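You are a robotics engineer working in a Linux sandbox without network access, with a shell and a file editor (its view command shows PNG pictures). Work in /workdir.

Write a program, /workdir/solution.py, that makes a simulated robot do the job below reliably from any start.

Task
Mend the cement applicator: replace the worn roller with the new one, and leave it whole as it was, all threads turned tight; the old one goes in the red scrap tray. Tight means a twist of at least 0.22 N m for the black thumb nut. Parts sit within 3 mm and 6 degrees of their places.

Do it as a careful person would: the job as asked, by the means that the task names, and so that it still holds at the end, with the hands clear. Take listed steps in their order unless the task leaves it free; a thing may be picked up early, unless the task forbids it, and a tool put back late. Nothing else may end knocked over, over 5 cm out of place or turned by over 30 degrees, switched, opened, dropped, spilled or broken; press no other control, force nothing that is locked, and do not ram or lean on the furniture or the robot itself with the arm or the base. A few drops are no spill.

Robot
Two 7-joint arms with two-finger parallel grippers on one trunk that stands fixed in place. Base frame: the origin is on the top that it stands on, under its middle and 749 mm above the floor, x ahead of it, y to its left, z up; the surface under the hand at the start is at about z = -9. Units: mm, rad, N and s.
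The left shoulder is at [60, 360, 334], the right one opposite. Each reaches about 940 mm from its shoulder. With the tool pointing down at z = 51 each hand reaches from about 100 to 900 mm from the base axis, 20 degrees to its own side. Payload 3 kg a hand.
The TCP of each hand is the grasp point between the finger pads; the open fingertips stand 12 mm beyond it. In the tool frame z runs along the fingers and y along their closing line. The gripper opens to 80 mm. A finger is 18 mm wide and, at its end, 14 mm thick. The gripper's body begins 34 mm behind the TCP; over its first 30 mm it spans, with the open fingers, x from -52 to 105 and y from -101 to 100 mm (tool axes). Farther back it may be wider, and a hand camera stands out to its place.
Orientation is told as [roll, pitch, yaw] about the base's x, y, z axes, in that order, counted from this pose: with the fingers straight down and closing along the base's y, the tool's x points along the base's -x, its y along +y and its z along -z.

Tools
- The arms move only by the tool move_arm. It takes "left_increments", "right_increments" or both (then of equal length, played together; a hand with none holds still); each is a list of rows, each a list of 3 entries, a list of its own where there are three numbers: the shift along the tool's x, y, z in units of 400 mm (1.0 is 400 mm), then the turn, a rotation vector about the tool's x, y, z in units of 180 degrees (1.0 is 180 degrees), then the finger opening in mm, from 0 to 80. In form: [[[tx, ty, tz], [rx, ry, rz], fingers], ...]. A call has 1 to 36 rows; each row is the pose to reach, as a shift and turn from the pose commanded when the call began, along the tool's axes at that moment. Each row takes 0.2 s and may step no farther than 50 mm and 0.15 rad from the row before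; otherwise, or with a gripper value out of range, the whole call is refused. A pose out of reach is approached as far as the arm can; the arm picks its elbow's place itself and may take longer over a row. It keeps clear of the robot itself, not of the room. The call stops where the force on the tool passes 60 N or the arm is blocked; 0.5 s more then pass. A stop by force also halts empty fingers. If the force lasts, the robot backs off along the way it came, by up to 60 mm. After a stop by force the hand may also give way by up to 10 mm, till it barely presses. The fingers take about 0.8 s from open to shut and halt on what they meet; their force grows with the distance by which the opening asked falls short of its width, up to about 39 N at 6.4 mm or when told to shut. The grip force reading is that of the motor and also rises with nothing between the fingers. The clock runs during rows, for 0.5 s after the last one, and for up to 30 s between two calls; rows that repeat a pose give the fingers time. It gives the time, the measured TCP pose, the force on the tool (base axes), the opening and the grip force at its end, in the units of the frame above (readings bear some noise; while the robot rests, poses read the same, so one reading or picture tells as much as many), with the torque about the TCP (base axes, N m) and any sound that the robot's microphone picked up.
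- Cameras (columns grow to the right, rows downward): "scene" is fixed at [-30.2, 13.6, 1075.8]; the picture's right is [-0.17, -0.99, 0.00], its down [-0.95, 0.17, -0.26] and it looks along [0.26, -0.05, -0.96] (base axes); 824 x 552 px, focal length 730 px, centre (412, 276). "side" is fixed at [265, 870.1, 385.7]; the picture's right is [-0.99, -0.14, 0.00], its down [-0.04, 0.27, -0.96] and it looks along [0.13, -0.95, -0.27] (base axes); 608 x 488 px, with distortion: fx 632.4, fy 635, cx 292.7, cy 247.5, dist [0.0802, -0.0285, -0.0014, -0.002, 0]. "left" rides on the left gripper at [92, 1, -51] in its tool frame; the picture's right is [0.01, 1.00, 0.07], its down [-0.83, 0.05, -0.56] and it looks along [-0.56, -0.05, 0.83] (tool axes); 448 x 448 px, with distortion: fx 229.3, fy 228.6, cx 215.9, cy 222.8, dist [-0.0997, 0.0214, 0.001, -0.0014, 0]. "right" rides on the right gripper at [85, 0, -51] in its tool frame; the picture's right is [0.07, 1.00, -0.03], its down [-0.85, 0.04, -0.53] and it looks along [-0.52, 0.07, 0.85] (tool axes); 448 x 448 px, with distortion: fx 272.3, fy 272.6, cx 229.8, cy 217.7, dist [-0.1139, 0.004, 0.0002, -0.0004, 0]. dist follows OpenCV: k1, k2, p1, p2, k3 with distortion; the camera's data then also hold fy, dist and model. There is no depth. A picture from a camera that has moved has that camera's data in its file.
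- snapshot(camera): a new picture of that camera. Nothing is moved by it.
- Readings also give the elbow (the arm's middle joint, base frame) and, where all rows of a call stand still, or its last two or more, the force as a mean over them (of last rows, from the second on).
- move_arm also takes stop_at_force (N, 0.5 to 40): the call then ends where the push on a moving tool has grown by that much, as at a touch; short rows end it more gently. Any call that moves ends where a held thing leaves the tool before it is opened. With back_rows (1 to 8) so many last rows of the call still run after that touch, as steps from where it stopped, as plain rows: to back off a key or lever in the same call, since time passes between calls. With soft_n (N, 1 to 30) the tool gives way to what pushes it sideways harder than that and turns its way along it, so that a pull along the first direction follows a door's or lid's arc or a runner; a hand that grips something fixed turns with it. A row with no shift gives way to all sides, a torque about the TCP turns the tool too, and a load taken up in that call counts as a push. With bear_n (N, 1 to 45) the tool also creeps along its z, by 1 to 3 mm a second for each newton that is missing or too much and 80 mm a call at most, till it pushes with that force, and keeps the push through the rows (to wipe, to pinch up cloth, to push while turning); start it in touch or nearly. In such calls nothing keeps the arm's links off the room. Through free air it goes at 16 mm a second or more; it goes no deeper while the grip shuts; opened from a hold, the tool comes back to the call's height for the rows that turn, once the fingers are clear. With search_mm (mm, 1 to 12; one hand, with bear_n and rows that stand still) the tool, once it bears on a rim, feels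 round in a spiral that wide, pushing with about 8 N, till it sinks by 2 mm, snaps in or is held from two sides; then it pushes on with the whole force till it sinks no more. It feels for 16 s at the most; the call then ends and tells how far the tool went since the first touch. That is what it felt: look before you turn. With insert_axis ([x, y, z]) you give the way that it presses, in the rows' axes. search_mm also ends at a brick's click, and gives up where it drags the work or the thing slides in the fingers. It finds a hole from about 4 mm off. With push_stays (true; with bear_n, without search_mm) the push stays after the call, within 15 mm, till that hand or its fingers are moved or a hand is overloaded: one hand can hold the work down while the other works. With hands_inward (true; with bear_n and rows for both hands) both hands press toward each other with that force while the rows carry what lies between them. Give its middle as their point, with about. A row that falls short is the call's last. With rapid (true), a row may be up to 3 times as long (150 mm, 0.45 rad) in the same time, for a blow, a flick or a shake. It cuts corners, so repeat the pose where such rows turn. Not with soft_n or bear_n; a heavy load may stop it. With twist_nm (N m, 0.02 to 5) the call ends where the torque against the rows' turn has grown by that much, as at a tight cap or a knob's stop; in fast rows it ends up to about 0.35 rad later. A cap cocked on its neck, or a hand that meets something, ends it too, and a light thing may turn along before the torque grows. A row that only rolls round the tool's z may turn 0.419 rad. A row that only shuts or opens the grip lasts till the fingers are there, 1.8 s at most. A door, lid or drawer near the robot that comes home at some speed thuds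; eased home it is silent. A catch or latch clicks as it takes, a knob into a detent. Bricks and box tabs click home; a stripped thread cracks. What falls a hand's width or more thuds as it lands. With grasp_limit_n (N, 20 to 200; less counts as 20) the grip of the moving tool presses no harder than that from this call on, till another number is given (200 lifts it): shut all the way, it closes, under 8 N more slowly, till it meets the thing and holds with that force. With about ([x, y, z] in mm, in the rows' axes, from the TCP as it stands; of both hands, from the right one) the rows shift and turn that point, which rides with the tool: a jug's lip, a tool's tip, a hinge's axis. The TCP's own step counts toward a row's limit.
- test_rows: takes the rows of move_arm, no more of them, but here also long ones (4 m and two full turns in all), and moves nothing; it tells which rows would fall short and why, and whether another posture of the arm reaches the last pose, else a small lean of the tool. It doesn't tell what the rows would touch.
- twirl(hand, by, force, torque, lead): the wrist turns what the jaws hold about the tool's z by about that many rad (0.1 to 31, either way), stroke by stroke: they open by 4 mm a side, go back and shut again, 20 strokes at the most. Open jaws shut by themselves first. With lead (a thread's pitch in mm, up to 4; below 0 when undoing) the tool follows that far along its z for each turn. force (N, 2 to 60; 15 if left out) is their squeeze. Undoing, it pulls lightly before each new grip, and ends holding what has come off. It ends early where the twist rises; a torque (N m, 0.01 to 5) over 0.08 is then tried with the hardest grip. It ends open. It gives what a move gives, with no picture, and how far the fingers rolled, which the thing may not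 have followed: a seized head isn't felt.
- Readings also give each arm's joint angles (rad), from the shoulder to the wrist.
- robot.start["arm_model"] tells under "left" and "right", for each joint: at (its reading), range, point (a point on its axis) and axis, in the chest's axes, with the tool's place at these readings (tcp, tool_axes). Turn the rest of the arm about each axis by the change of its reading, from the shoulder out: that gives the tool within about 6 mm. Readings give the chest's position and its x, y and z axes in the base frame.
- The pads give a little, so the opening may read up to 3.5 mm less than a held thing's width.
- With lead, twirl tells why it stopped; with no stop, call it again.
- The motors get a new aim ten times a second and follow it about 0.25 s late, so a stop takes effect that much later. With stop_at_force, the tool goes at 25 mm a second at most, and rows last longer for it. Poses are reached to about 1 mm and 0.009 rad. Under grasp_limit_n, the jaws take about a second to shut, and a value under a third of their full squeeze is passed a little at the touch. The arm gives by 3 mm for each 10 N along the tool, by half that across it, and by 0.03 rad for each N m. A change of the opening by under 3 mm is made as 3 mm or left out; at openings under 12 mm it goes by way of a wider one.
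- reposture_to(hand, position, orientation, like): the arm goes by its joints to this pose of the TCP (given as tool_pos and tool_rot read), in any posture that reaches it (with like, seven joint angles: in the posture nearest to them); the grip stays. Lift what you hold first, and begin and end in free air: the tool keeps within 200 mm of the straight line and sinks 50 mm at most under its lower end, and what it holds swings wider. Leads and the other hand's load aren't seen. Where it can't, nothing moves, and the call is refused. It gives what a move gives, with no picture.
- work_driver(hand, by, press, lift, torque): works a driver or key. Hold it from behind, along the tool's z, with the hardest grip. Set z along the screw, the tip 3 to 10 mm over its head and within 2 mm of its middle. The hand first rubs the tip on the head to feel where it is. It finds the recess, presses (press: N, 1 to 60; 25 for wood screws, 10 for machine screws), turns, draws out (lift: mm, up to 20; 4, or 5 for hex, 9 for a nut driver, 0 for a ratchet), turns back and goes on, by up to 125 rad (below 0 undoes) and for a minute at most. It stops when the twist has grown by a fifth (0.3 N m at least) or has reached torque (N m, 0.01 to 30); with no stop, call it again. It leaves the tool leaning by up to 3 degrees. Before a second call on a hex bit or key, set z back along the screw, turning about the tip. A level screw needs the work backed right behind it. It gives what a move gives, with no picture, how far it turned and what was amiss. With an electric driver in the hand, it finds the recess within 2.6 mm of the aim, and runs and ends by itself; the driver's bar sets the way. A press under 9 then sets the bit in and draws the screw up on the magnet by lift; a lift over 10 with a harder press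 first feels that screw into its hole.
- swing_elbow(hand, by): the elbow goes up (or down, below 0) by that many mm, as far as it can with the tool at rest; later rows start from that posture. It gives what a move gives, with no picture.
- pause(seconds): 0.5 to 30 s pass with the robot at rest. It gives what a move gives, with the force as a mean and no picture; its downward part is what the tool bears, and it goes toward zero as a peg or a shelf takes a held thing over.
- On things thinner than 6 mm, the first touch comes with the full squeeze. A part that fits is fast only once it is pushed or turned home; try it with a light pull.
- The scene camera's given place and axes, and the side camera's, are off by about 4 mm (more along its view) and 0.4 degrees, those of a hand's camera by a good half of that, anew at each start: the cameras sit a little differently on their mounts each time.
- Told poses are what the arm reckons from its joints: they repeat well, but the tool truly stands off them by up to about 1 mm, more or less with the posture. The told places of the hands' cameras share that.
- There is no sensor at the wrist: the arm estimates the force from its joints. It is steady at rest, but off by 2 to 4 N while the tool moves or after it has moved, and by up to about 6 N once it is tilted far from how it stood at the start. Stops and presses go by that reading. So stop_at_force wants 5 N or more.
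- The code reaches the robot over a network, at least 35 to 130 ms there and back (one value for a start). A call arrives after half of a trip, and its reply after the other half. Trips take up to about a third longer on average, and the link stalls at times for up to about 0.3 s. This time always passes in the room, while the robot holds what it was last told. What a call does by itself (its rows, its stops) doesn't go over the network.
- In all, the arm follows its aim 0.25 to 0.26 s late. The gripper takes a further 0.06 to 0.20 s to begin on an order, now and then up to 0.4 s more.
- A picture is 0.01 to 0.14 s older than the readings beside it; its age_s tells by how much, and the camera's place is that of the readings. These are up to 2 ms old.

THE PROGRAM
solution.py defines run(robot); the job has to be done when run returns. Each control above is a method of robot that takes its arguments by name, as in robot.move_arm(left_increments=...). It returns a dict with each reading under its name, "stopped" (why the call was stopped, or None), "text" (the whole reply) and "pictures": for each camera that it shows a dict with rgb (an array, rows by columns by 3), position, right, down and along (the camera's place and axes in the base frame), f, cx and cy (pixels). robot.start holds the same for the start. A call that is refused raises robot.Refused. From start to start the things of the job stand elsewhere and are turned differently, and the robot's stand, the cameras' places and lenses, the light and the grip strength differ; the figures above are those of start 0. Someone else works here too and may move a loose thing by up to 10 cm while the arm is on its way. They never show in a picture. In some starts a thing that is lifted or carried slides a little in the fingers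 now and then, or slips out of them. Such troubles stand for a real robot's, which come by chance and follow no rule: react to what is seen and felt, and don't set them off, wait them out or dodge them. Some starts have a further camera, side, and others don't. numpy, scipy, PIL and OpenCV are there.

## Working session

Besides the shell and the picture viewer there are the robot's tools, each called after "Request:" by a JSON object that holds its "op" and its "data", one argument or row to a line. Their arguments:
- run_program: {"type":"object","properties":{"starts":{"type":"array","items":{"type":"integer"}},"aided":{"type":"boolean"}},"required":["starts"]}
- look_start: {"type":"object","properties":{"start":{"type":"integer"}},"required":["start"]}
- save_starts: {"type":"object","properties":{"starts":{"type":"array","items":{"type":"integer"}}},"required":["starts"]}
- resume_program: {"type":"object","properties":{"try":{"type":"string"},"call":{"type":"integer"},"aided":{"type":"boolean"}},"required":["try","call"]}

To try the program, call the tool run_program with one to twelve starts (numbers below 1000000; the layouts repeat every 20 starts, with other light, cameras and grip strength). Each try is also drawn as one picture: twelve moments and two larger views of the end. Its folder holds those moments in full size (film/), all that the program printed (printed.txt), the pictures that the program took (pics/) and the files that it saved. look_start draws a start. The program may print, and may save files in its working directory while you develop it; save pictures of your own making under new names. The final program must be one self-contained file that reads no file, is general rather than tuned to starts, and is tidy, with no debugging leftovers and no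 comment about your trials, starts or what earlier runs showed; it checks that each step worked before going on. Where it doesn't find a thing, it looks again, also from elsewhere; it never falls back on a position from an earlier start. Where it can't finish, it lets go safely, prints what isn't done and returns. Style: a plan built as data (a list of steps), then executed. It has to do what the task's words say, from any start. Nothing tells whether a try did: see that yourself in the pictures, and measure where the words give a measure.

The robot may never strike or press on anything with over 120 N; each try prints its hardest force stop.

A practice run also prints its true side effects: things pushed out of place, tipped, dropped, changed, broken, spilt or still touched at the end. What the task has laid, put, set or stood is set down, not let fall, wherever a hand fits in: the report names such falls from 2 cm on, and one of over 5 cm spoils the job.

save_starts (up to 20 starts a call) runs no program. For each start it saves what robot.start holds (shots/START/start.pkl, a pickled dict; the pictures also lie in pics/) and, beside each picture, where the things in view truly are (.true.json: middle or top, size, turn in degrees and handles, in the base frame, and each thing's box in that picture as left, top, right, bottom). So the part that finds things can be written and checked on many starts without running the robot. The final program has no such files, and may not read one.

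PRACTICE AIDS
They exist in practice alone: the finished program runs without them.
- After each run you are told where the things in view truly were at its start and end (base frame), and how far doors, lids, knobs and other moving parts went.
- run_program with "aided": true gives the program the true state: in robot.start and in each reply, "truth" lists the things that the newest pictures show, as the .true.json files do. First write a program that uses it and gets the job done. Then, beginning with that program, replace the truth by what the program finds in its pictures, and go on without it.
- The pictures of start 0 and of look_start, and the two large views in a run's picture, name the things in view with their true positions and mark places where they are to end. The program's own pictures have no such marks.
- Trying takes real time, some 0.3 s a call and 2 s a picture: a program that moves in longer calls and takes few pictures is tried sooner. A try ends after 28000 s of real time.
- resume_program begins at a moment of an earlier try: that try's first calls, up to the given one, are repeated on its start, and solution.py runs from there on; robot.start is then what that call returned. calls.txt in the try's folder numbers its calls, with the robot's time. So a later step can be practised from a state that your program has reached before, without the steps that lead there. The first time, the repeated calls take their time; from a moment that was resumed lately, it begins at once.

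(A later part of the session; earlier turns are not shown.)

View /workdir/v/sc0.png

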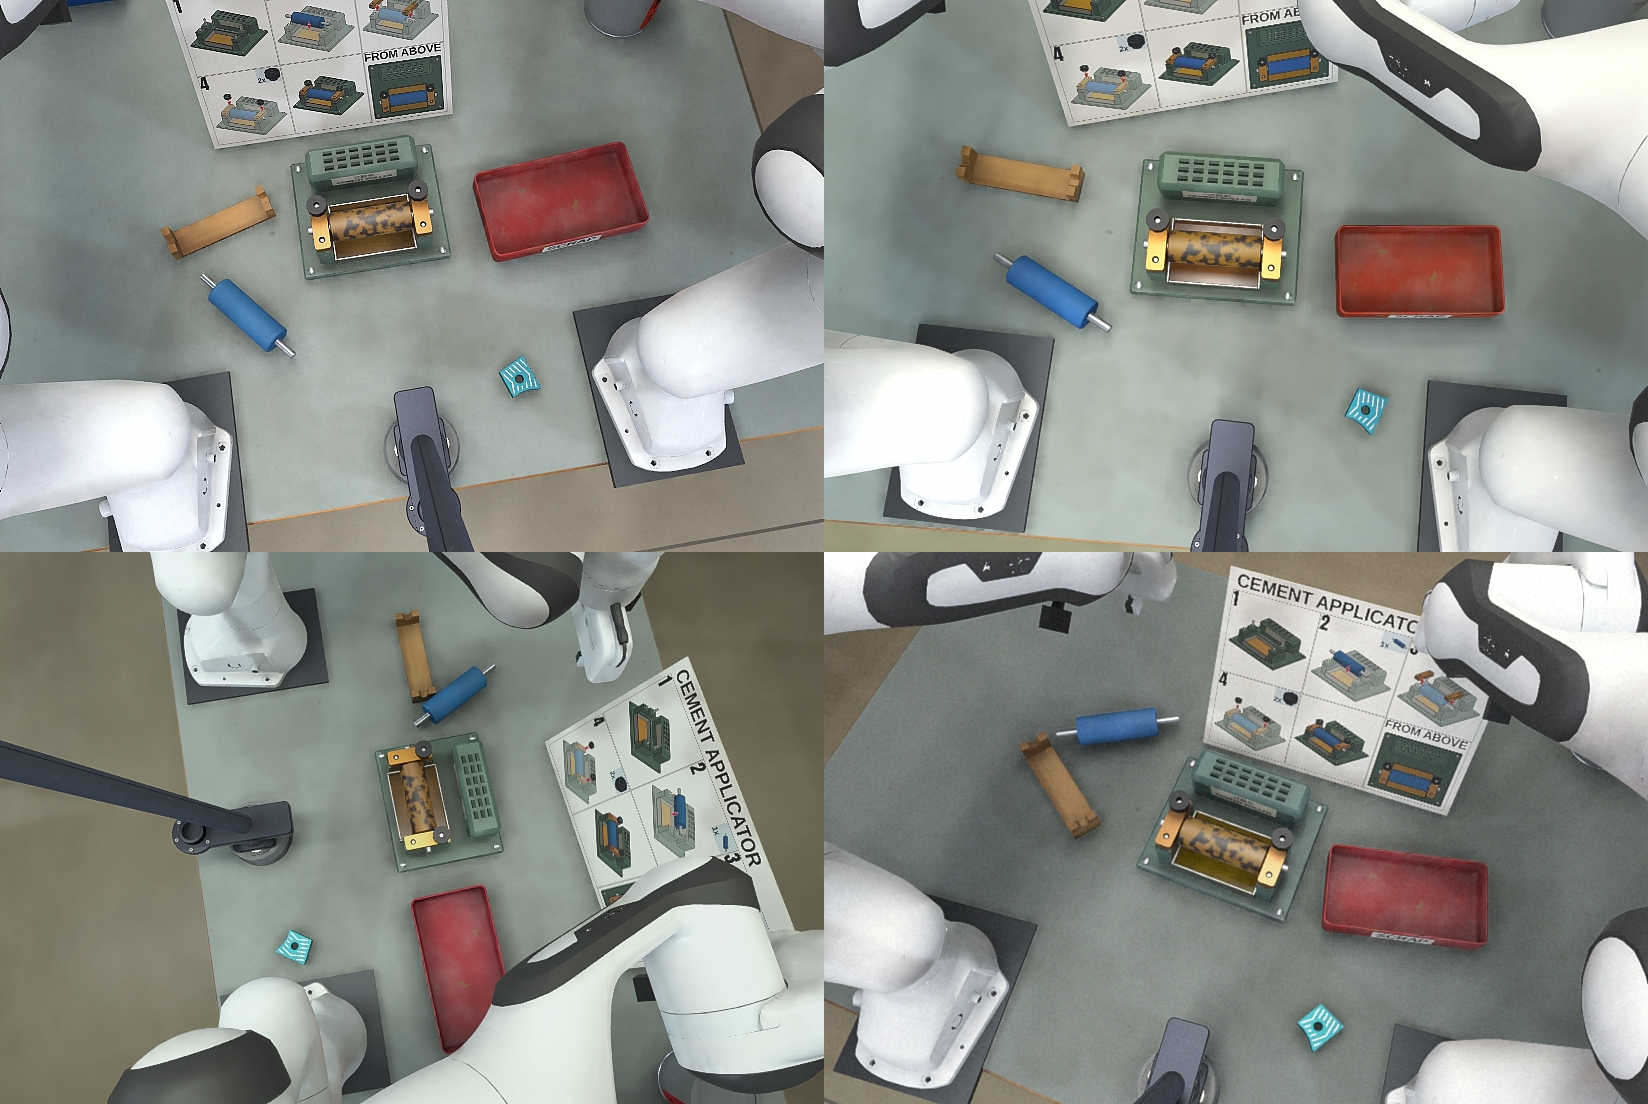

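View /workdir/v/sc1.png

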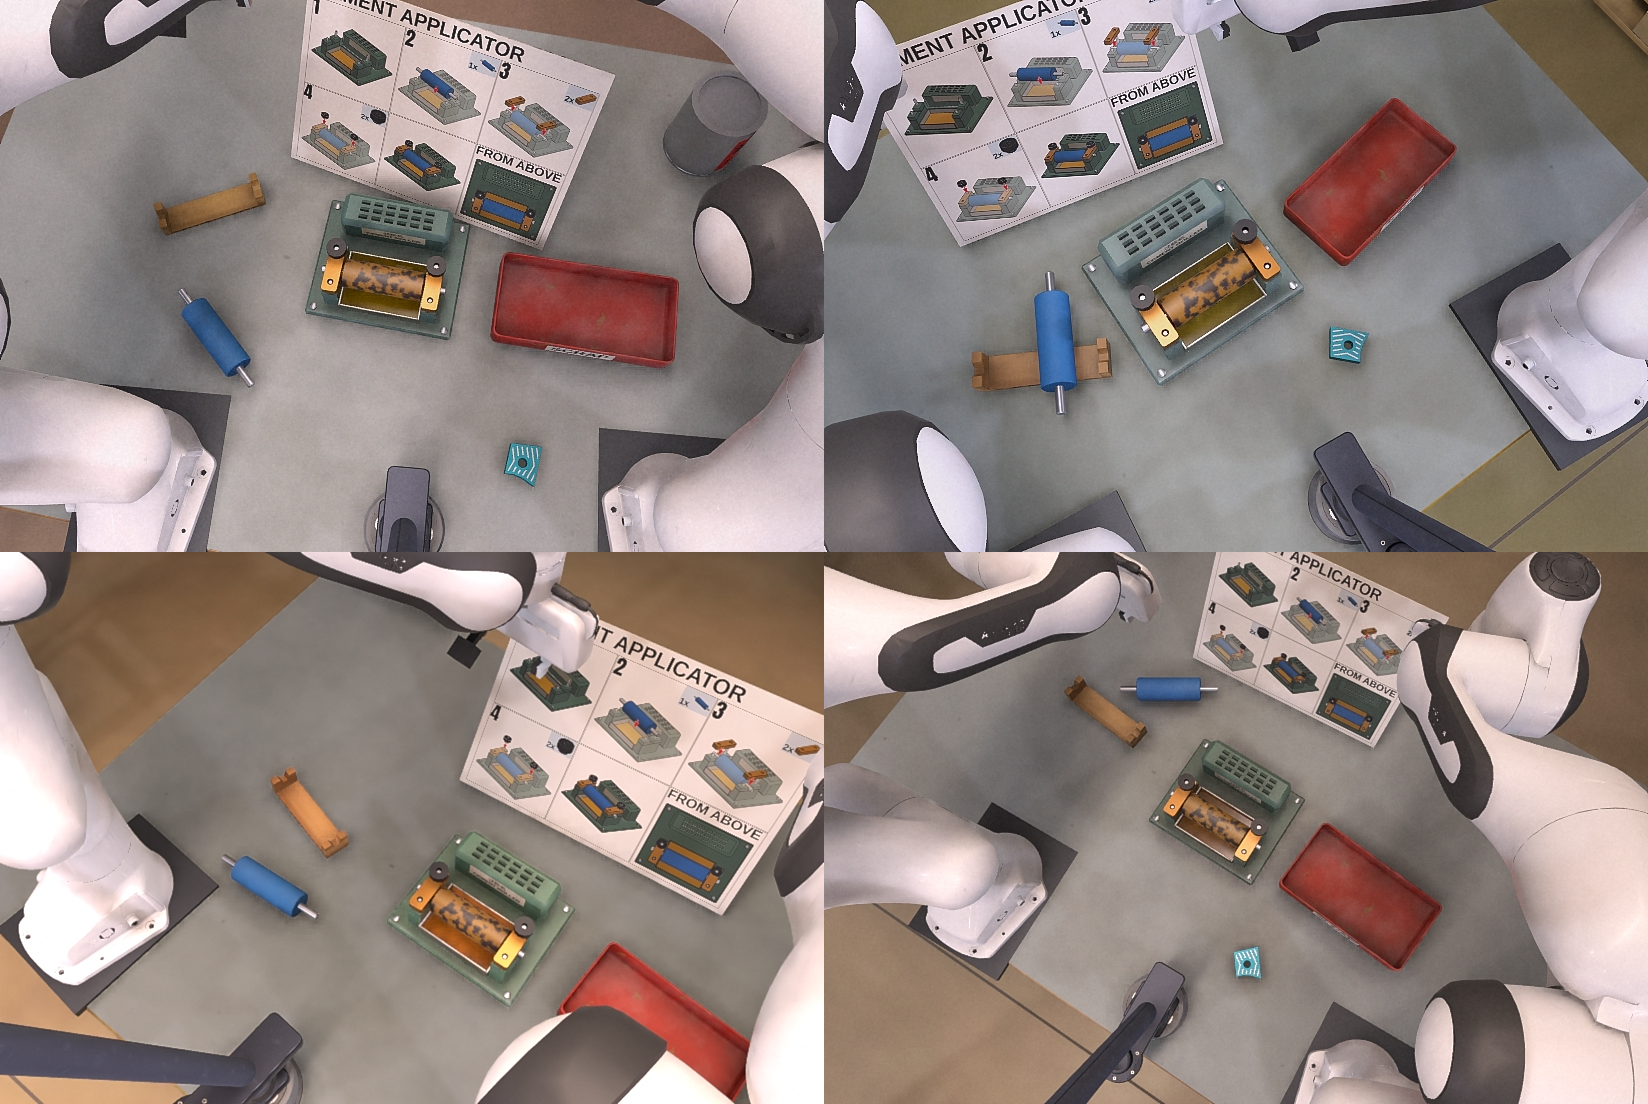

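View /workdir/v/sc2.png

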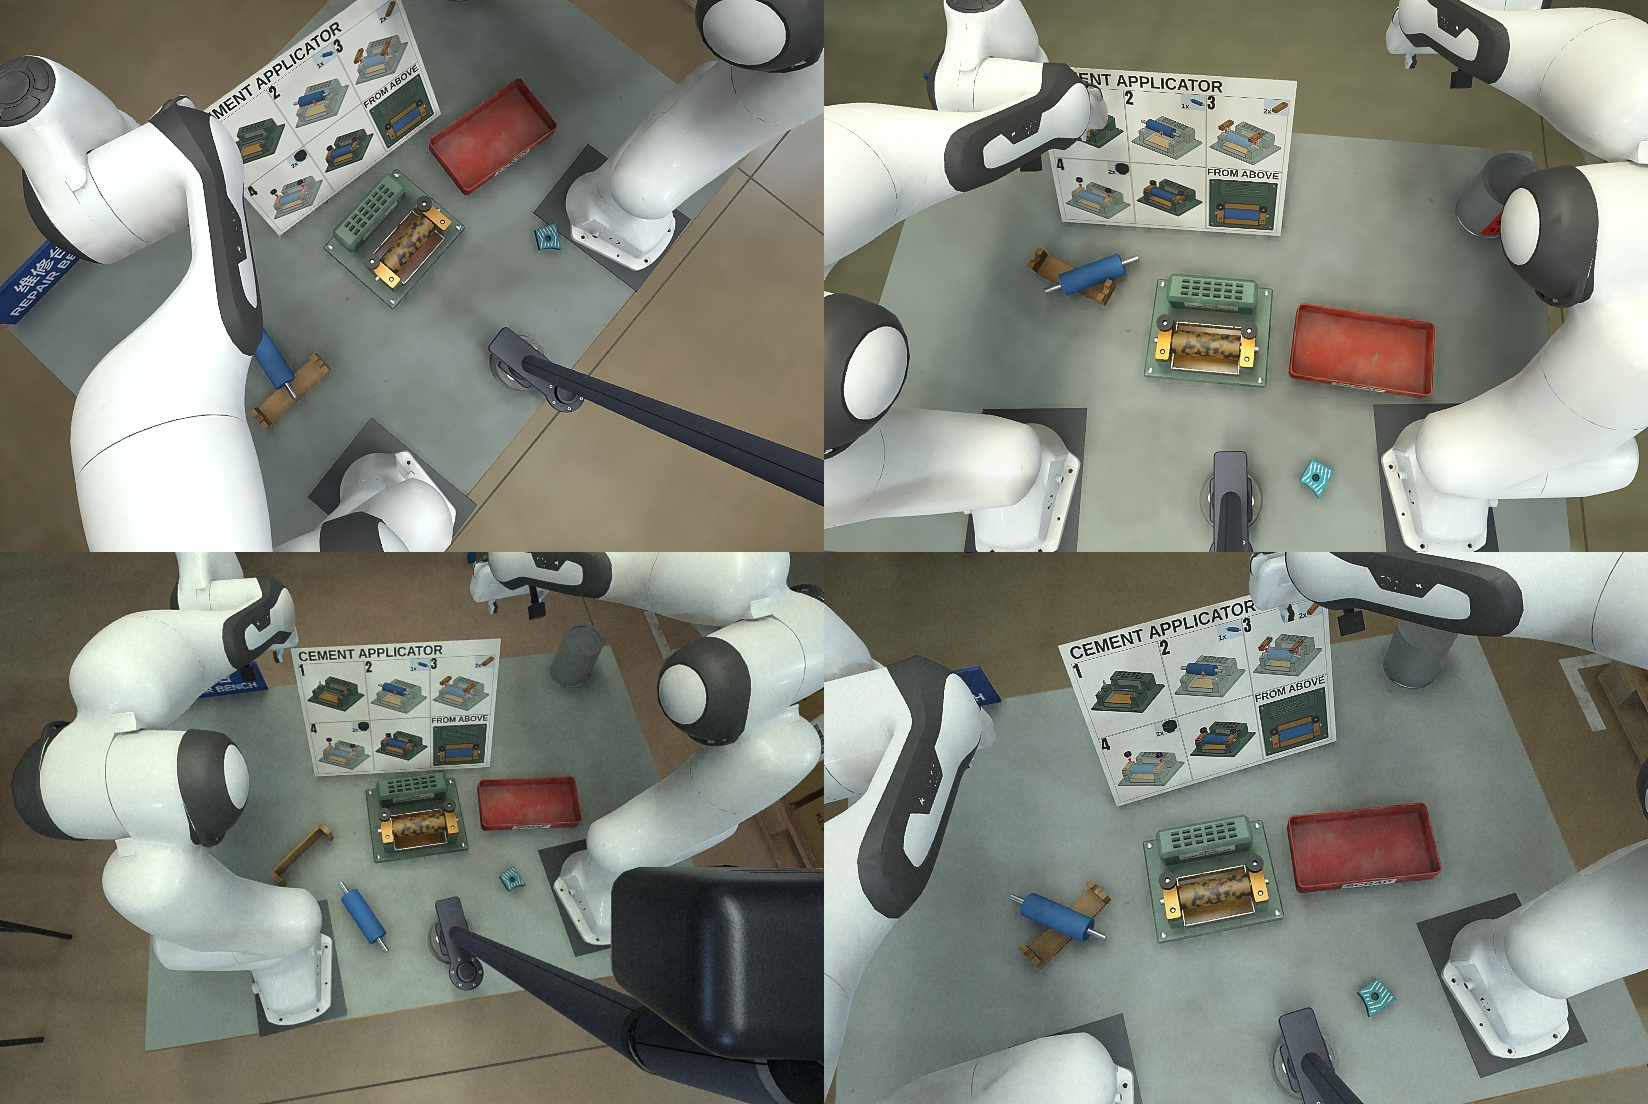

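View /workdir/v/sc3.png

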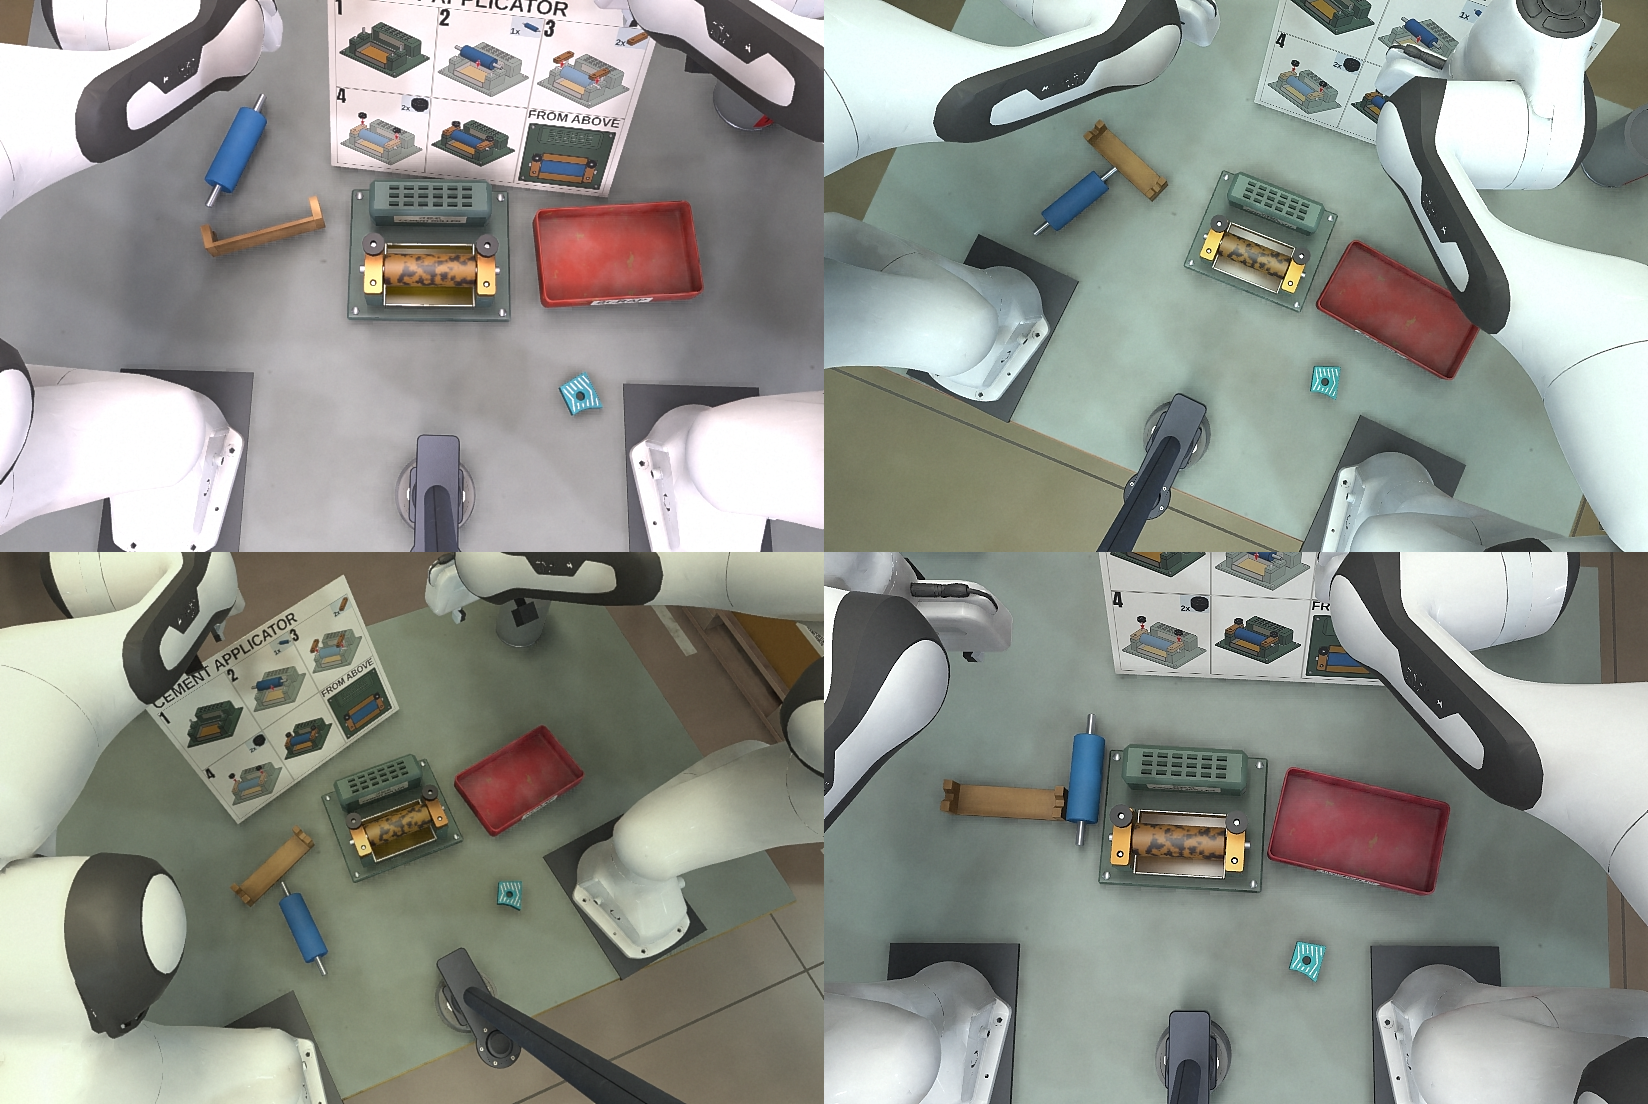

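View /workdir/v/sc4.png

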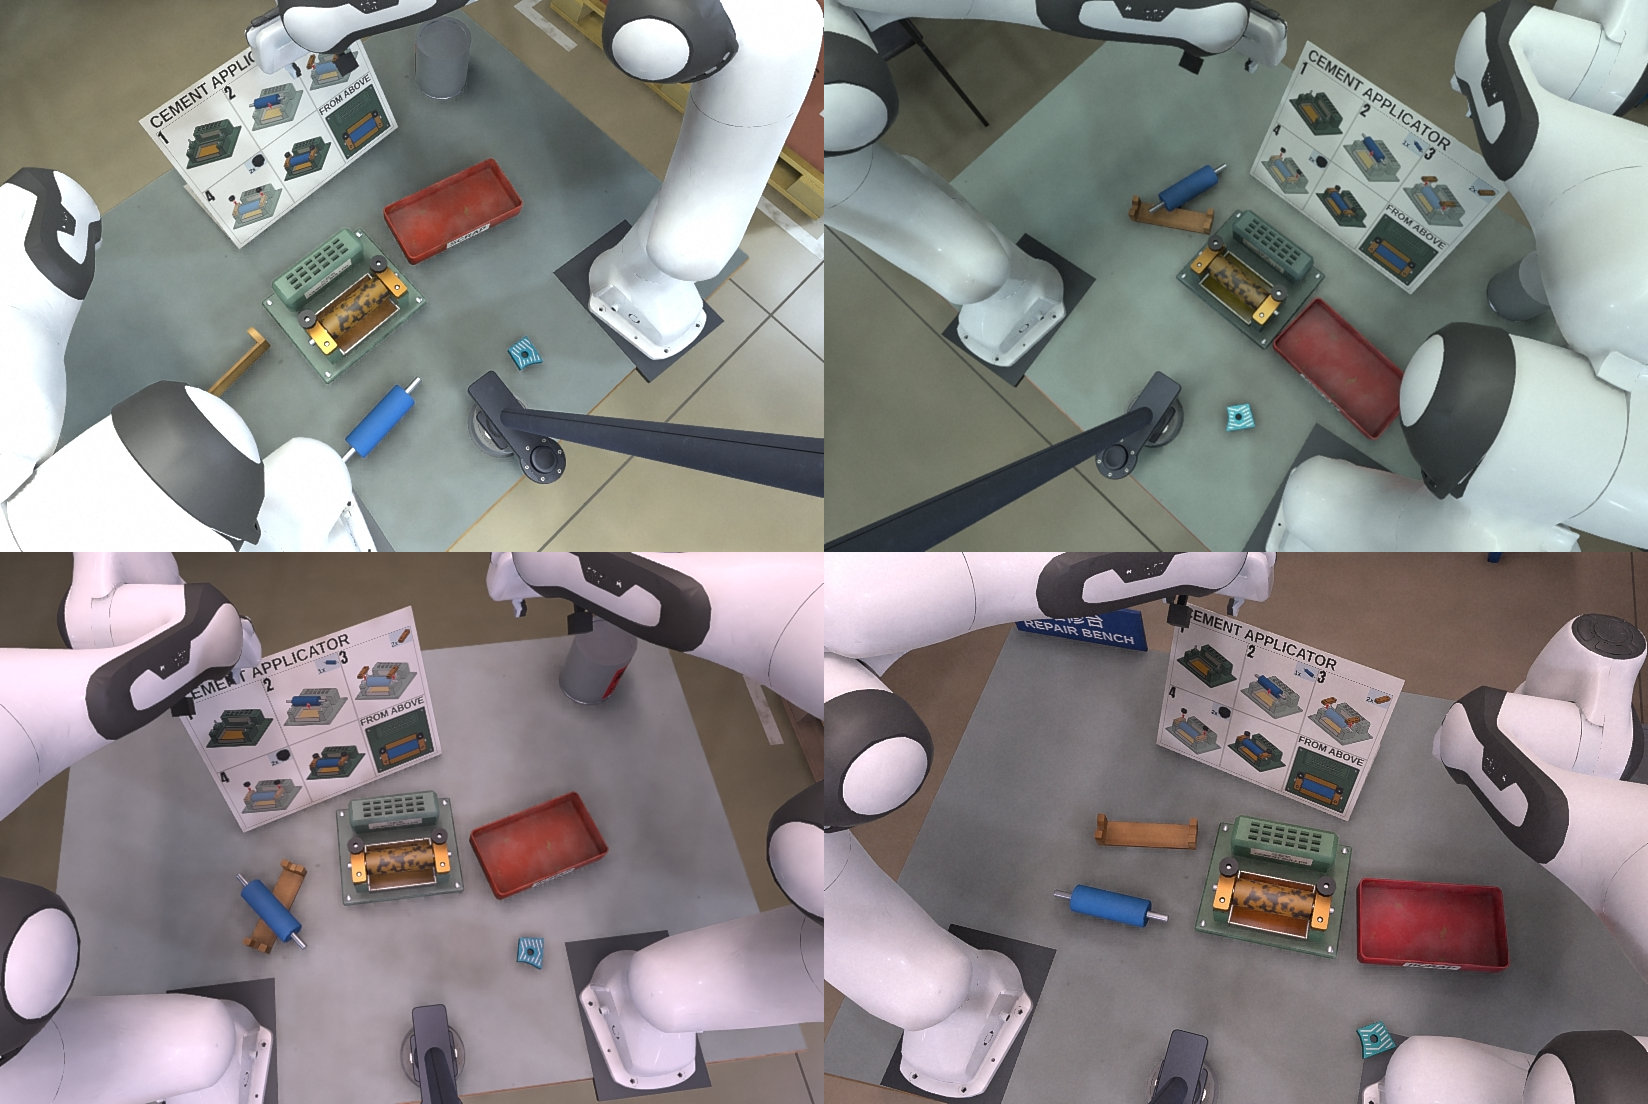

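```bash
cd /workdir; cat > tab.py <<'E'
import json,glob,pickle,sys
for i in map(int,sys.argv[1:]):
    T={}
    for f in glob.glob(f'shots/{i}/pics/*.true.json'):
        for t in json.load(open(f))['things']:
            T[(t['name'],tuple(t.get('centre',t.get('top'))))]=t
    d=pickle.load(open(f'shots/{i}/start.pkl','rb'))
    s=f"{i} L{d['left_tool_pos']} R{d['right_tool_pos']} f{d['pictures']['left']['f']:.0f},{d['pictures']['right']['f']:.0f} {d['pictures']['left']['rgb'].shape[:2]}\n  "
    for k,t in sorted(T.items()):
        if k[0] in('new roller','worn roller','applicator leaflet','bearing cap','black thumb nut'):
            if k[0] in ('bearing cap','black thumb nut') and k[1][1]<T[[q for q in T if q[0]=='worn roller'][0]]['centre'][1]: continue
            s+=f"{k[0].split()[-1][:4] if 'roller' not in k[0] else k[0][:3]}{[int(x) for x in k[1]]}{[int(x) for x in t['size']] if 'leaf' not in k[0] else ''}y{t['yaw']:.0f}{'t%d'%t['tilt'] if t['tilt'] else ''} ".replace(', ',',')
    print(s)
E
python3 tab.py $(seq 0 19)
```

```text
0 L[569.9, 299.8, 365.3] R[560.3, -191.5, 335.3] f229,272 (448, 448)
  leaf[606,49,113]y-91 cap[336,91,62][24,75,14]y-91 nut[360,91,78][30,30,19]y-91 new[234,221,12][188,44,44]y39 wor[335,17,48][188,44,44]y-91 
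1 L[537.2, 341.7, 307.4] R[518.5, -92.9, 311.8] f206,227 (448, 448)
  leaf[615,121,119]y-73 cap[295,127,65][24,78,14]y-88 nut[320,128,84][31,31,19]y143 new[220,269,14][194,45,45]y-116 wor[298,50,50][194,45,45]y-88 
2 L[515.3, 149.6, 302.4] R[560.7, -304.9, 327.3] f223,205 (448, 448)
  leaf[644,-113,125]y-83 cap[278,79,64][23,74,14]y-88 nut[302,79,80][29,29,18]y-88 new[379,190,16][185,43,43]y-151 wor[281,6,50][185,43,43]y-88 
3 L[495.1, 231.5, 323.5] R[531.0, -245.5, 290.1] f188,234 (448, 448)
  leaf[586,-88,120]y-93 cap[335,105,68][25,78,14]y-96 nut[359,103,88][31,31,19]y-106 new[490,250,17][195,45,45]y114 wor[326,29,54][195,45,45]y-96 
4 L[561.3, 280.0, 354.4] R[678.3, -113.7, 379.0] f233,254 (448, 448)
  leaf[567,0,130]y-107 cap[339,129,66][23,72,13]y-96 nut[362,127,82][28,28,18]y-96 new[236,292,19][179,41,41]y44 wor[332,59,53][179,41,41]y-96 
5 L[585.4, 331.8, 315.8] R[527.5, -148.5, 286.9] f248,211 (448, 448)
  leaf[648,94,121]y-95 cap[320,114,67][26,82,15]y-84 nut[346,116,85][32,32,20]y-84 new[371,245,20][204,47,47]y161t5 wor[328,34,52][204,47,47]y-84 
6 L[556.2, 67.2, 324.3] R[529.7, -426.4, 336.0] f239,214 (448, 448)
  leaf[677,-92,134]y-81 cap[339,3,61][22,71,13]y-85 nut[361,5,76][28,28,18]y-85 new[204,196,14][177,41,41]y-82 wor[345,-67,48][177,41,41]y-85 
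7 L[464.7, 327.3, 330.2] R[614.4, -172.3, 273.4] f241,234 (448, 448)
  leaf[684,84,122]y-89 cap[326,140,69][23,74,14]y-93 nut[350,139,86][29,29,18]y103 new[505,276,20][184,43,43]y120 wor[323,68,55][184,43,43]y-93 
8 L[559.0, 153.8, 371.9] R[565.3, -366.9, 281.7] f219,209 (448, 448)
  leaf[577,-126,129]y-103 cap[312,32,67][23,74,14]y-93 nut[335,31,86][29,29,19]y-12 new[381,295,21][185,43,43]y-16t12 wor[309,-41,53][185,43,43]y-93 
9 L[556.9, 282.9, 276.6] R[695.1, -360.7, 276.7] f242,201 (448, 448)
  leaf[613,109,139]y-95 cap[268,115,70][24,75,14]y-96 nut[291,112,88][30,30,19]y-67 new[408,263,26][188,43,43]y-69t7 wor[260,41,56][188,43,43]y-96 
10 L[612.7, 283.0, 300.9] R[605.8, -274.6, 332.4] f206,275 (448, 448)
  leaf[545,-6,140]y-100 cap[274,89,70][24,77,14]y-95 nut[298,87,87][30,30,19]y18 new[95,184,19][192,45,45]y22 wor[268,14,55][192,45,45]y-95 
11 L[463.1, 371.8, 371.1] R[569.2, -180.6, 362.3] f270,249 (448, 448)
  leaf[629,-28,138]y-88 cap[305,134,68][23,74,14]y-95 nut[328,131,84][29,29,18]y-95 new[339,329,25][185,43,43]y-130t11 wor[298,61,55][185,43,43]y-95 
12 L[493.6, 289.5, 280.7] R[525.2, -246.6, 329.1] f199,259 (448, 448)
  leaf[550,-49,129]y-95 cap[299,92,71][25,78,14]y-89 nut[324,93,89][31,31,19]y-2 new[488,311,20][194,45,45]y160 wor[300,16,56][194,45,45]y-89 
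13 L[497.8, 255.8, 298.8] R[537.8, -140.7, 297.5] f194,268 (448, 448)
  leaf[690,-86,134]y-85 cap[313,79,61][22,71,13]y-87 nut[335,80,76][28,28,18]y-87 new[278,323,14][176,41,41]y-25 wor[317,9,48][176,41,41]y-87 
14 L[614.5, 150.4, 354.6] R[498.1, -287.9, 326.8] f200,197 (448, 448)
  leaf[628,48,125]y-78 cap[335,37,67][24,75,14]y-96 nut[359,34,84][30,30,19]y-96 new[246,198,18][188,43,43]y-180 wor[327,-37,54][188,43,43]y-96 
15 L[452.6, 253.8, 376.1] R[531.3, -238.3, 322.0] f244,190 (448, 448)
  leaf[672,-93,131]y-92 cap[309,101,68][26,81,15]y-93 nut[335,100,86][32,32,20]y-93 new[404,169,14][203,47,47]y-3t11 wor[305,21,53][203,47,47]y-93 
16 L[512.8, 433.7, 277.9] R[620.5, -83.9, 280.2] f235,217 (448, 448)
  leaf[669,-2,129]y-84 cap[298,165,73][25,78,14]y-86 nut[323,167,92][31,31,20]y57 new[125,162,22][196,45,45]y-79t149 wor[304,88,59][196,45,45]y-86 
17 L[553.8, 190.3, 312.0] R[640.2, -244.5, 343.9] f201,217 (448, 448)
  leaf[600,-97,132]y-97 cap[304,77,71][25,78,14]y-97 nut[328,74,90][31,31,19]y64 new[422,210,23][194,45,45]y-21t3 wor[294,1,57][194,45,45]y-97 
18 L[566.2, 283.9, 311.9] R[586.7, -241.5, 374.1] f223,202 (448, 448)
  leaf[593,138,132]y-73 cap[330,92,69][24,75,14]y-90 nut[354,92,86][30,30,19]y-72 new[273,258,25][187,43,43]y-142t11 wor[331,18,55][187,43,43]y-90 
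19 L[620.8, 119.6, 355.8] R[476.8, -333.7, 287.5] f228,206 (448, 448)
  leaf[628,6,122]y-101 cap[307,9,74][25,79,15]y-88 nut[332,9,93][31,31,20]y-64 new[246,192,22][198,46,46]y91 wor[310,-70,60][198,46,46]y-88 
```

```bash
cd /workdir; cat > lib0.py <<'E'
import numpy as np, cv2, pickle, math
from scipy.spatial.transform import Rotation as Rot
R0 = np.diag([-1.0, 1.0, -1.0])
def rot_of(rpy): return Rot.from_euler('xyz', rpy).as_matrix() @ R0
def down(yaw, pitch=0.0): return rot_of([0, pitch, yaw])
class Rig:
    def __init__(s, robot):
        s.robot = robot; s.last = robot.start; s.n = 0
        s.cmd = {}; s.grip = {}
        for h in ('left', 'right'):
            s.sync(h); s.grip[h] = 80.0 if s.last[h+'_finger_force'] < 5 else 0.0
            if s.last[h+'_finger_force'] < 5: s.grip[h] = float(min(80, s.last[h+'_gripper_width']))
    def pose(s, h): return np.array(s.last[h+'_tool_pos'], float), rot_of(s.last[h+'_tool_rot'])
    def sync(s, h): s.cmd[h] = s.pose(h)
    def log(s, h, tag=''):
        r = s.last
        print(tag, h, 't', r['clock'], 'p', r[h+'_tool_pos'], 'r', r[h+'_tool_rot'], 'F', r[h+'_wrist_force'], 'T', r[h+'_ft_torque'], 'w', r[h+'_gripper_width'], 'g', r[h+'_finger_force'], 'j7', r[h+'_joint angles'][6], 'stop', r['stopped'])
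    def move(s, h, p=None, R=None, grip=None, step=40, turn=0.14, hold=0, **kw):
        p0, Ra = s.cmd[h]
        p = p0 if p is None else np.array(p, float); R = Ra if R is None else R
        if grip is not None: s.grip[h] = float(grip)
        rv = Rot.from_matrix(Ra.T @ R).as_rotvec()
        n = max(1, math.ceil(np.linalg.norm(p-p0)/step), math.ceil(np.linalg.norm(rv)/turn))
        ws = [(p0+(p-p0)*k/n, Ra @ Rot.from_rotvec(rv*k/n).as_matrix()) for k in range(1, n+1)]
        ws += [ws[-1]]*hold
        while ws:
            part, ws = ws[:36], ws[36:]
            pc, Rc = s.cmd[h]
            rows = [[list(map(float, Rc.T@(q-pc)/400)), list(map(float, Rot.from_matrix(Rc.T@Q).as_rotvec()/math.pi)), s.grip[h]] for q, Q in part]
            s.last = s.robot.move_arm(**{h+'_increments': rows}, **kw)
            s.cmd[h] = part[-1]
            if s.last['stopped'] or 'bear_n' in kw or 'soft_n' in kw:
                s.sync(h)
                if s.last['stopped']: break
        return s.last
    def snap(s, cam, name=None):
        r = s.robot.snapshot(camera=cam)
        pic = r['pictures'][cam]
        if name: pickle.dump((pic, r.get('truth')), open(name+'.pkl', 'wb'))
        return pic
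E
cat lib0.py > solution.py; cat >> solution.py <<'E'
def run(robot):
    g = Rig(robot)
    print(robot.start['truth'])
    r = g.move('left', [400, 200, 330], down(0)); g.log('left'); print(r.keys(), r['text'], r['pictures'].keys())
    g.move('right', [400, -300, 330], down(0)); g.log('right')
    for i,(p,R) in enumerate([([350,17,200],down(0,0.55)),([340,91,120],down(0,0.5)),([300,91,125],down(0)),([336,130,110],down(-1.57)),([336,170,60],down(-1.57)),([336,170,200],down(-1.57)),([480,50,240],down(0,-0.2))]):
        g.move('left', p, R); g.log('left'); g.snap('left', f'a{i}')
    g.move('left', [400, 300, 330], down(0))
    for i,(p,R) in enumerate([([350,17,200],down(0,0.55)),([340,-58,120],down(0,0.5)),([300,-58,115],down(0)),([336,-90,110],down(1.57))]):
        g.move('right', p, R); g.log('right'); g.snap('right', f'b{i}')
E
```

```text
(no output)
```

Request:
{"op": "run_program", "data": {
  "starts": [0],
  "aided": true
}}

```text
start 0: the program ran to its end; ended at 29 s after 25 calls; force stops 0; side effects: none; picture: runs/002_start0/film.png
truly, at the start (base frame, mm): new roller middle [234.0, 221.0, 12.0], turned 39.0 degrees; bearing cap middle [336.0, 91.0, 62.0], turned -91.0 degrees; bearing cap middle [334.0, -58.0, 62.0], turned -91.0 degrees; black thumb nut middle [360.0, 91.0, 78.0], turned -91.0 degrees; black thumb nut middle [358.0, -58.0, 78.0], turned -91.0 degrees; worn roller middle [335.0, 17.0, 48.0], turned -91.0 degrees; applicator scrap top [329.0, -276.0, -5.0], turned -87.0 degrees; applicator leaflet middle [606.0, 49.0, 113.0], turned -91.0 degrees; sealed thinner tin middle [661.0, -460.0, 57.0], turned -8.0 degrees; roller rest middle [389.0, 248.0, 7.0], turned -74.0 degrees; red scrap tray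 middle [329.0, -276.0, 10.0], turned -87.0 degrees
truly, at the end (base frame, mm): new roller middle [234.0, 221.0, 12.0], turned 39.0 degrees; bearing cap middle [336.0, 91.0, 62.0], turned -91.0 degrees; bearing cap middle [334.0, -58.0, 62.0], turned -91.0 degrees; black thumb nut middle [360.0, 91.0, 78.0], turned -91.0 degrees; black thumb nut middle [358.0, -58.0, 78.0], turned -91.0 degrees; worn roller middle [335.0, 17.0, 48.0], turned -91.0 degrees; red scrap tray middle [329.0, -276.0, 10.0], turned -87.0 degrees; waist insert middle [73.0, -159.0, -2.0], turned -73.0 degrees; applicator leaflet middle [606.0, 49.0, 113.0], turned -91.0 degrees; roller rest middle [389.0, 248.0, 7.0], turned -74.0 degrees
s', 'right_elbow', "left joints allow a turn about the tool's z of", 'chest position', 'chest axes', 'truth', 'pictures']) clock: 1.8
left_tool_pos: [399.9, 200.3, 329.6]
left_tool_rot: [0.002, -0.004, 0.0]
left_wrist_force: [-0.2, 1.4, -1.6]
left_ft_torque: [0.03, -0.01, 0.04]
left_gripper_width: 79.9
left_finger_force: 0.1
left_joint angles: [0.234, -0.543, 0.192, 2.602, 0.11, 1.075, 0.347]
left_elbow: [-34.9, 365.9, 645.9]
right_tool_pos: [560.3, -191.5, 335.2]
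right_tool_rot: [0.0, 0.0, 0.0]
right_wrist_force: [0.5, -0.1, 0.2]
right_ft_torque: [0.01, 0.04, -0.02]
right_gripper_width: 79.9
right_finger_force: 0.1
right_joint angles: [0.225, -0.059, 0.098, 2.131, 0.007, 1.07, 0.319]
right_elbow: [120.1, -337.9, 654.1]
left joints allow a turn about the tool's z of: [5.061, -2.269]
chest position: [0.1, -0.2, 334.0]
chest axes: [[1.0, 0.0, 0.0], [0.0, 1.0, 0.0], [0.0, 0.0, 1.0]] dict_keys([])
 right t 3.4 p [399.8, -300.5, 329.2] r [0.002, -0.005, 0.0] F [-1.7, -1.4, -2.0] T [0.29, -0.3, 0.04] w 79.9 g 0.0 j7 0.169 stop None
 left t 5.3 p [349.9, 16.9, 199.7] r [0.0, 0.548, -0.002] F [0.4, -0.4, 0.1] T [0.06, 0.17, 0.17] w 79.9 g 0.1 j7 0.552 stop None
 left t 6.5 p [340.6, 91.2, 120.5] r [0.0, 0.501, -0.002] F [0.8, -0.7, 0.5] T [0.13, -0.18, 0.02] w 79.9 g 0.1 j7 0.415 stop None
 left t 8.1 p [300.1, 91.0, 124.5] r [-0.001, 0.0, 0.0] F [0.9, 0.2, -1.1] T [0.1, 0.17, 0.04] w 79.9 g 0.1 j7 0.759 stop None
 left t 11.1 p [336.2, 130.3, 109.8] r [-0.002, 0.001, -1.573] F [-0.2, 1.3, -0.3] T [-0.2, 0.04, 0.16] w 79.9 g 0.2 j7 -0.897 stop None
 left t 12.2 p [336.0, 170.4, 59.8] r [0.0, 0.0, -1.569] F [-0.3, 1.3, 0.4] T [-0.13, -0.12, -0.02] w 79.9 g 0.1 j7 -0.864 stop None
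 left t 13.6 p [335.9, 170.7, 199.7] r [0.0, 0.002, -1.567] F [0.8, 1.5, -0.2] T [-0.03, 0.04, 0.17] w 79.9 g 0.2 j7 -1.065 stop None
 left t 16.7 p [480.4, 49.9, 240.5] r [0.004, -0.199, 0.002] F [-0.3, 0.4, -0.9] T [-0.03, -0.05, -0.07] w 79.9 g 0.1 j7 0.813 stop None
 right t 21.8 p [350.2, 16.9, 199.8] r [0.0, 0.548, 0.0] F [-2.5, -1.2, -1.6] T [0.2, -0.15, 0.14] w 79.9 g 0.0 j7 0.604 stop None
 right t 23.8 p [340.4, -57.5, 120.3] r [0.0, 0.503, 0.002] F [-0.4, 1.8, -0.4] T [-0.03, -0.04, 0.3] w 79.9 g 0.1 j7 0.466 stop None
 right t 25.4 p [300.1, -58.0, 115.1] r [0.0, 0.0, 0.0] F [1.3, -0.3, -0.1] T [-0.01, 0.15, 0.14] w 79.9 g 0.0 j7 0.897 stop None
 right t 28.4 p [336.6, -89.5, 109.5] r [0.001, -0.001, 1.576] F [2.2, 1.0, 0.7] T [-0.1, 0.27, 0.0] w 79.9 g 0.2 j7 -0.794 stop None
```

```bash
cd /workdir; ls runs/002_start0 runs/002_start0/pics; cat > mont.py <<'E'
import sys,pickle,numpy as np,cv2
from PIL import Image
def load(f):
    if f.endswith('.pkl'):
        p=pickle.load(open(f,'rb'))
        return (p[0] if isinstance(p,tuple) else p)['rgb']
    return np.array(Image.open(f).convert('RGB'))
def mont(ims,cols,out,sc=1):
    h=max(i.shape[0] for i in ims); w=max(i.shape[1] for i in ims)
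    rows=(len(ims)+cols-1)//cols
    M=np.zeros((rows*h,cols*w,3),np.uint8)
    for k,i in enumerate(ims): M[k//cols*h:k//cols*h+i.shape[0],k%cols*w:k%cols*w+i.shape[1]]=i if i.ndim==3 else i[...,None]
    if sc!=1: M=cv2.resize(M,None,fx=sc,fy=sc,interpolation=cv2.INTER_CUBIC if sc>1 else cv2.INTER_AREA)
    Image.fromarray(M).save(out)
if __name__=='__main__':
    mont([load(f) for f in sys.argv[3:]],int(sys.argv[1]),'v/m.png',float(sys.argv[2]))
E
cd runs/002_start0; cd /workdir; python3 mont.py 3 1 $(find runs/002_start0 -name 'a[0-46].pkl' | sort) $(find runs/002_start0 -name 'b[1-3].pkl' | sort)
```

```text
runs/002_start0:
a0.pkl
a1.pkl
a2.pkl
a3.pkl
a4.pkl
a5.pkl
a6.pkl
b0.pkl
b1.pkl
b2.pkl
b3.pkl
calls.txt
film
film.png
pics
printed.txt
solution.py

runs/002_start0/pics:
000_left.json
000_left.png
000_right.json
000_right.png
000_scene.json
000_scene.png
000_side.json
000_side.png
005_left.json
005_left.png
007_left.json
007_left.png
009_left.json
009_left.png
012_left.json
012_left.png
014_left.json
014_left.png
016_left.json
016_left.png
019_left.json
019_left.png
023_right.json
023_right.png
025_right.json
025_right.png
027_right.json
027_right.png
030_right.json
030_right.png
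```

View /workdir/v/m.png

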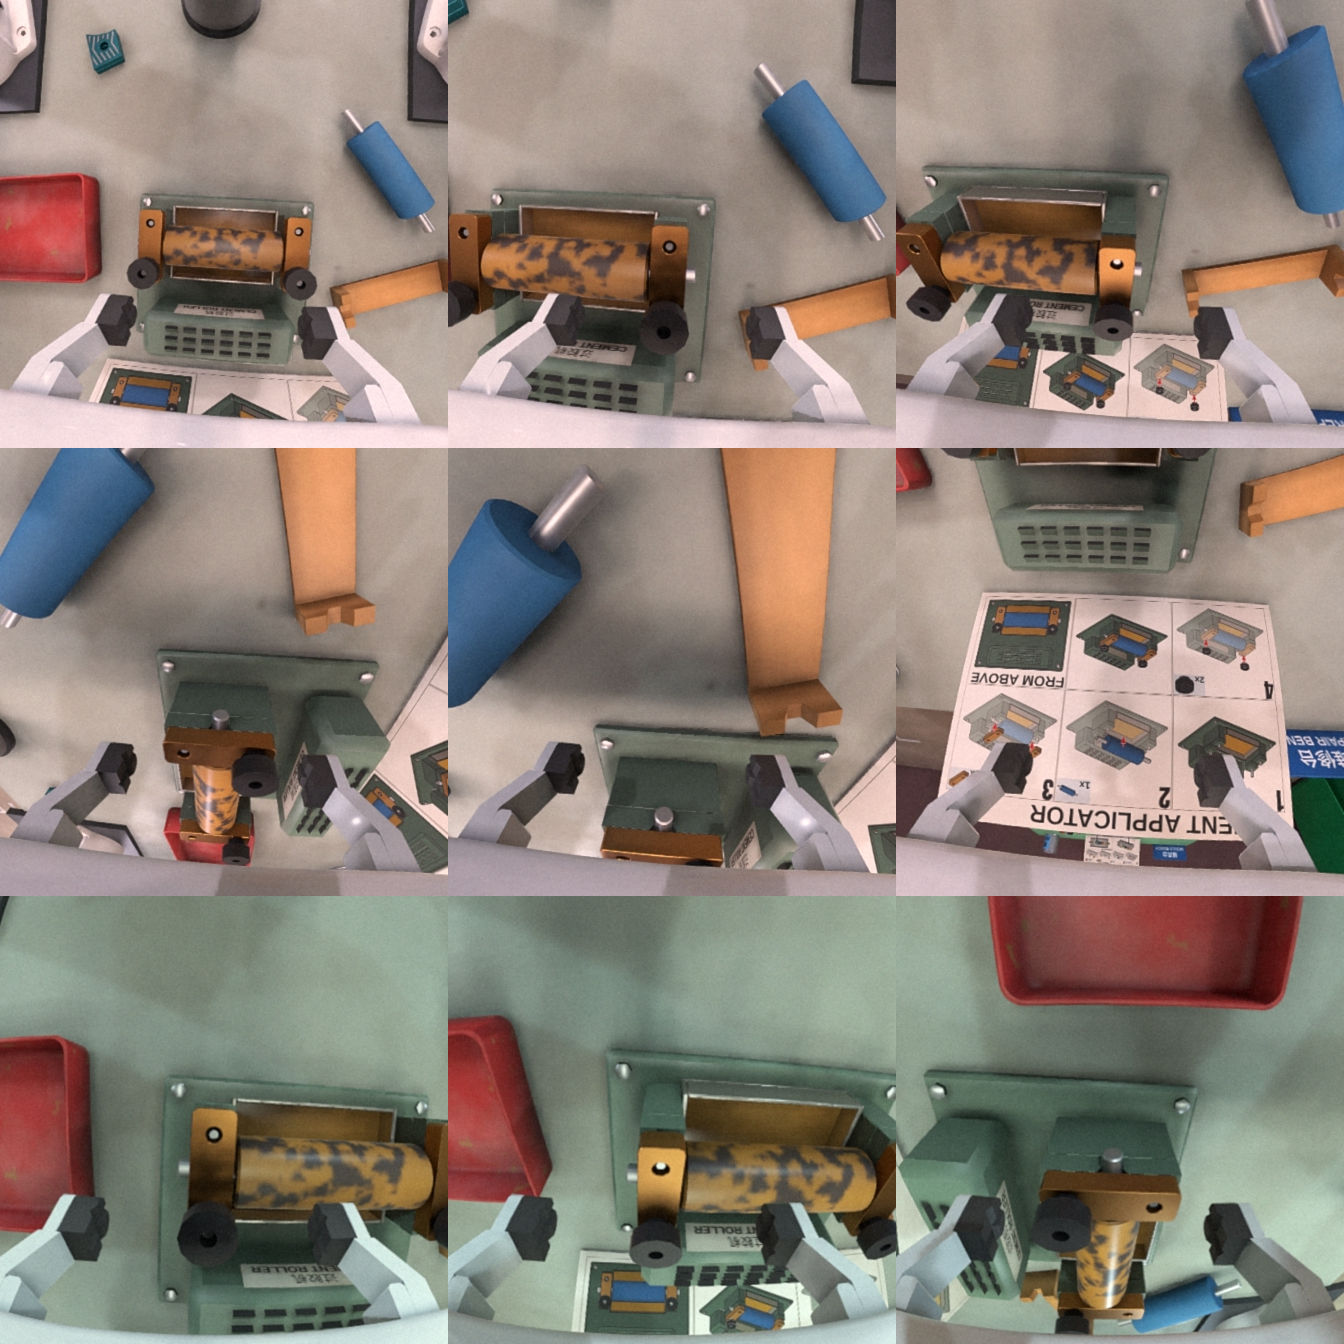

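```bash
cd /workdir; python3 -c "
from mont import *
a=load('shots/12/pics/000_scene.png')[0:200,325:660]
a=cv2.resize(a,None,fx=4,fy=4,interpolation=cv2.INTER_CUBIC)
b=cv2.resize(load('runs/002_start0/b3.pkl')[220:380,130:297],None,fx=4,fy=4,interpolation=cv2.INTER_CUBIC)
c=cv2.resize(load('runs/002_start0/b1.pkl')[205:385,130:297][10:170],None,fx=4,fy=4,interpolation=cv2.INTER_CUBIC)
bc=np.hstack([b,c]); bc=(255*(bc/255.)**0.6).astype(np.uint8)
Image.fromarray(np.vstack([a[:,:1336],bc])).save('v/m.png')
"
```

```text
(no output)
```

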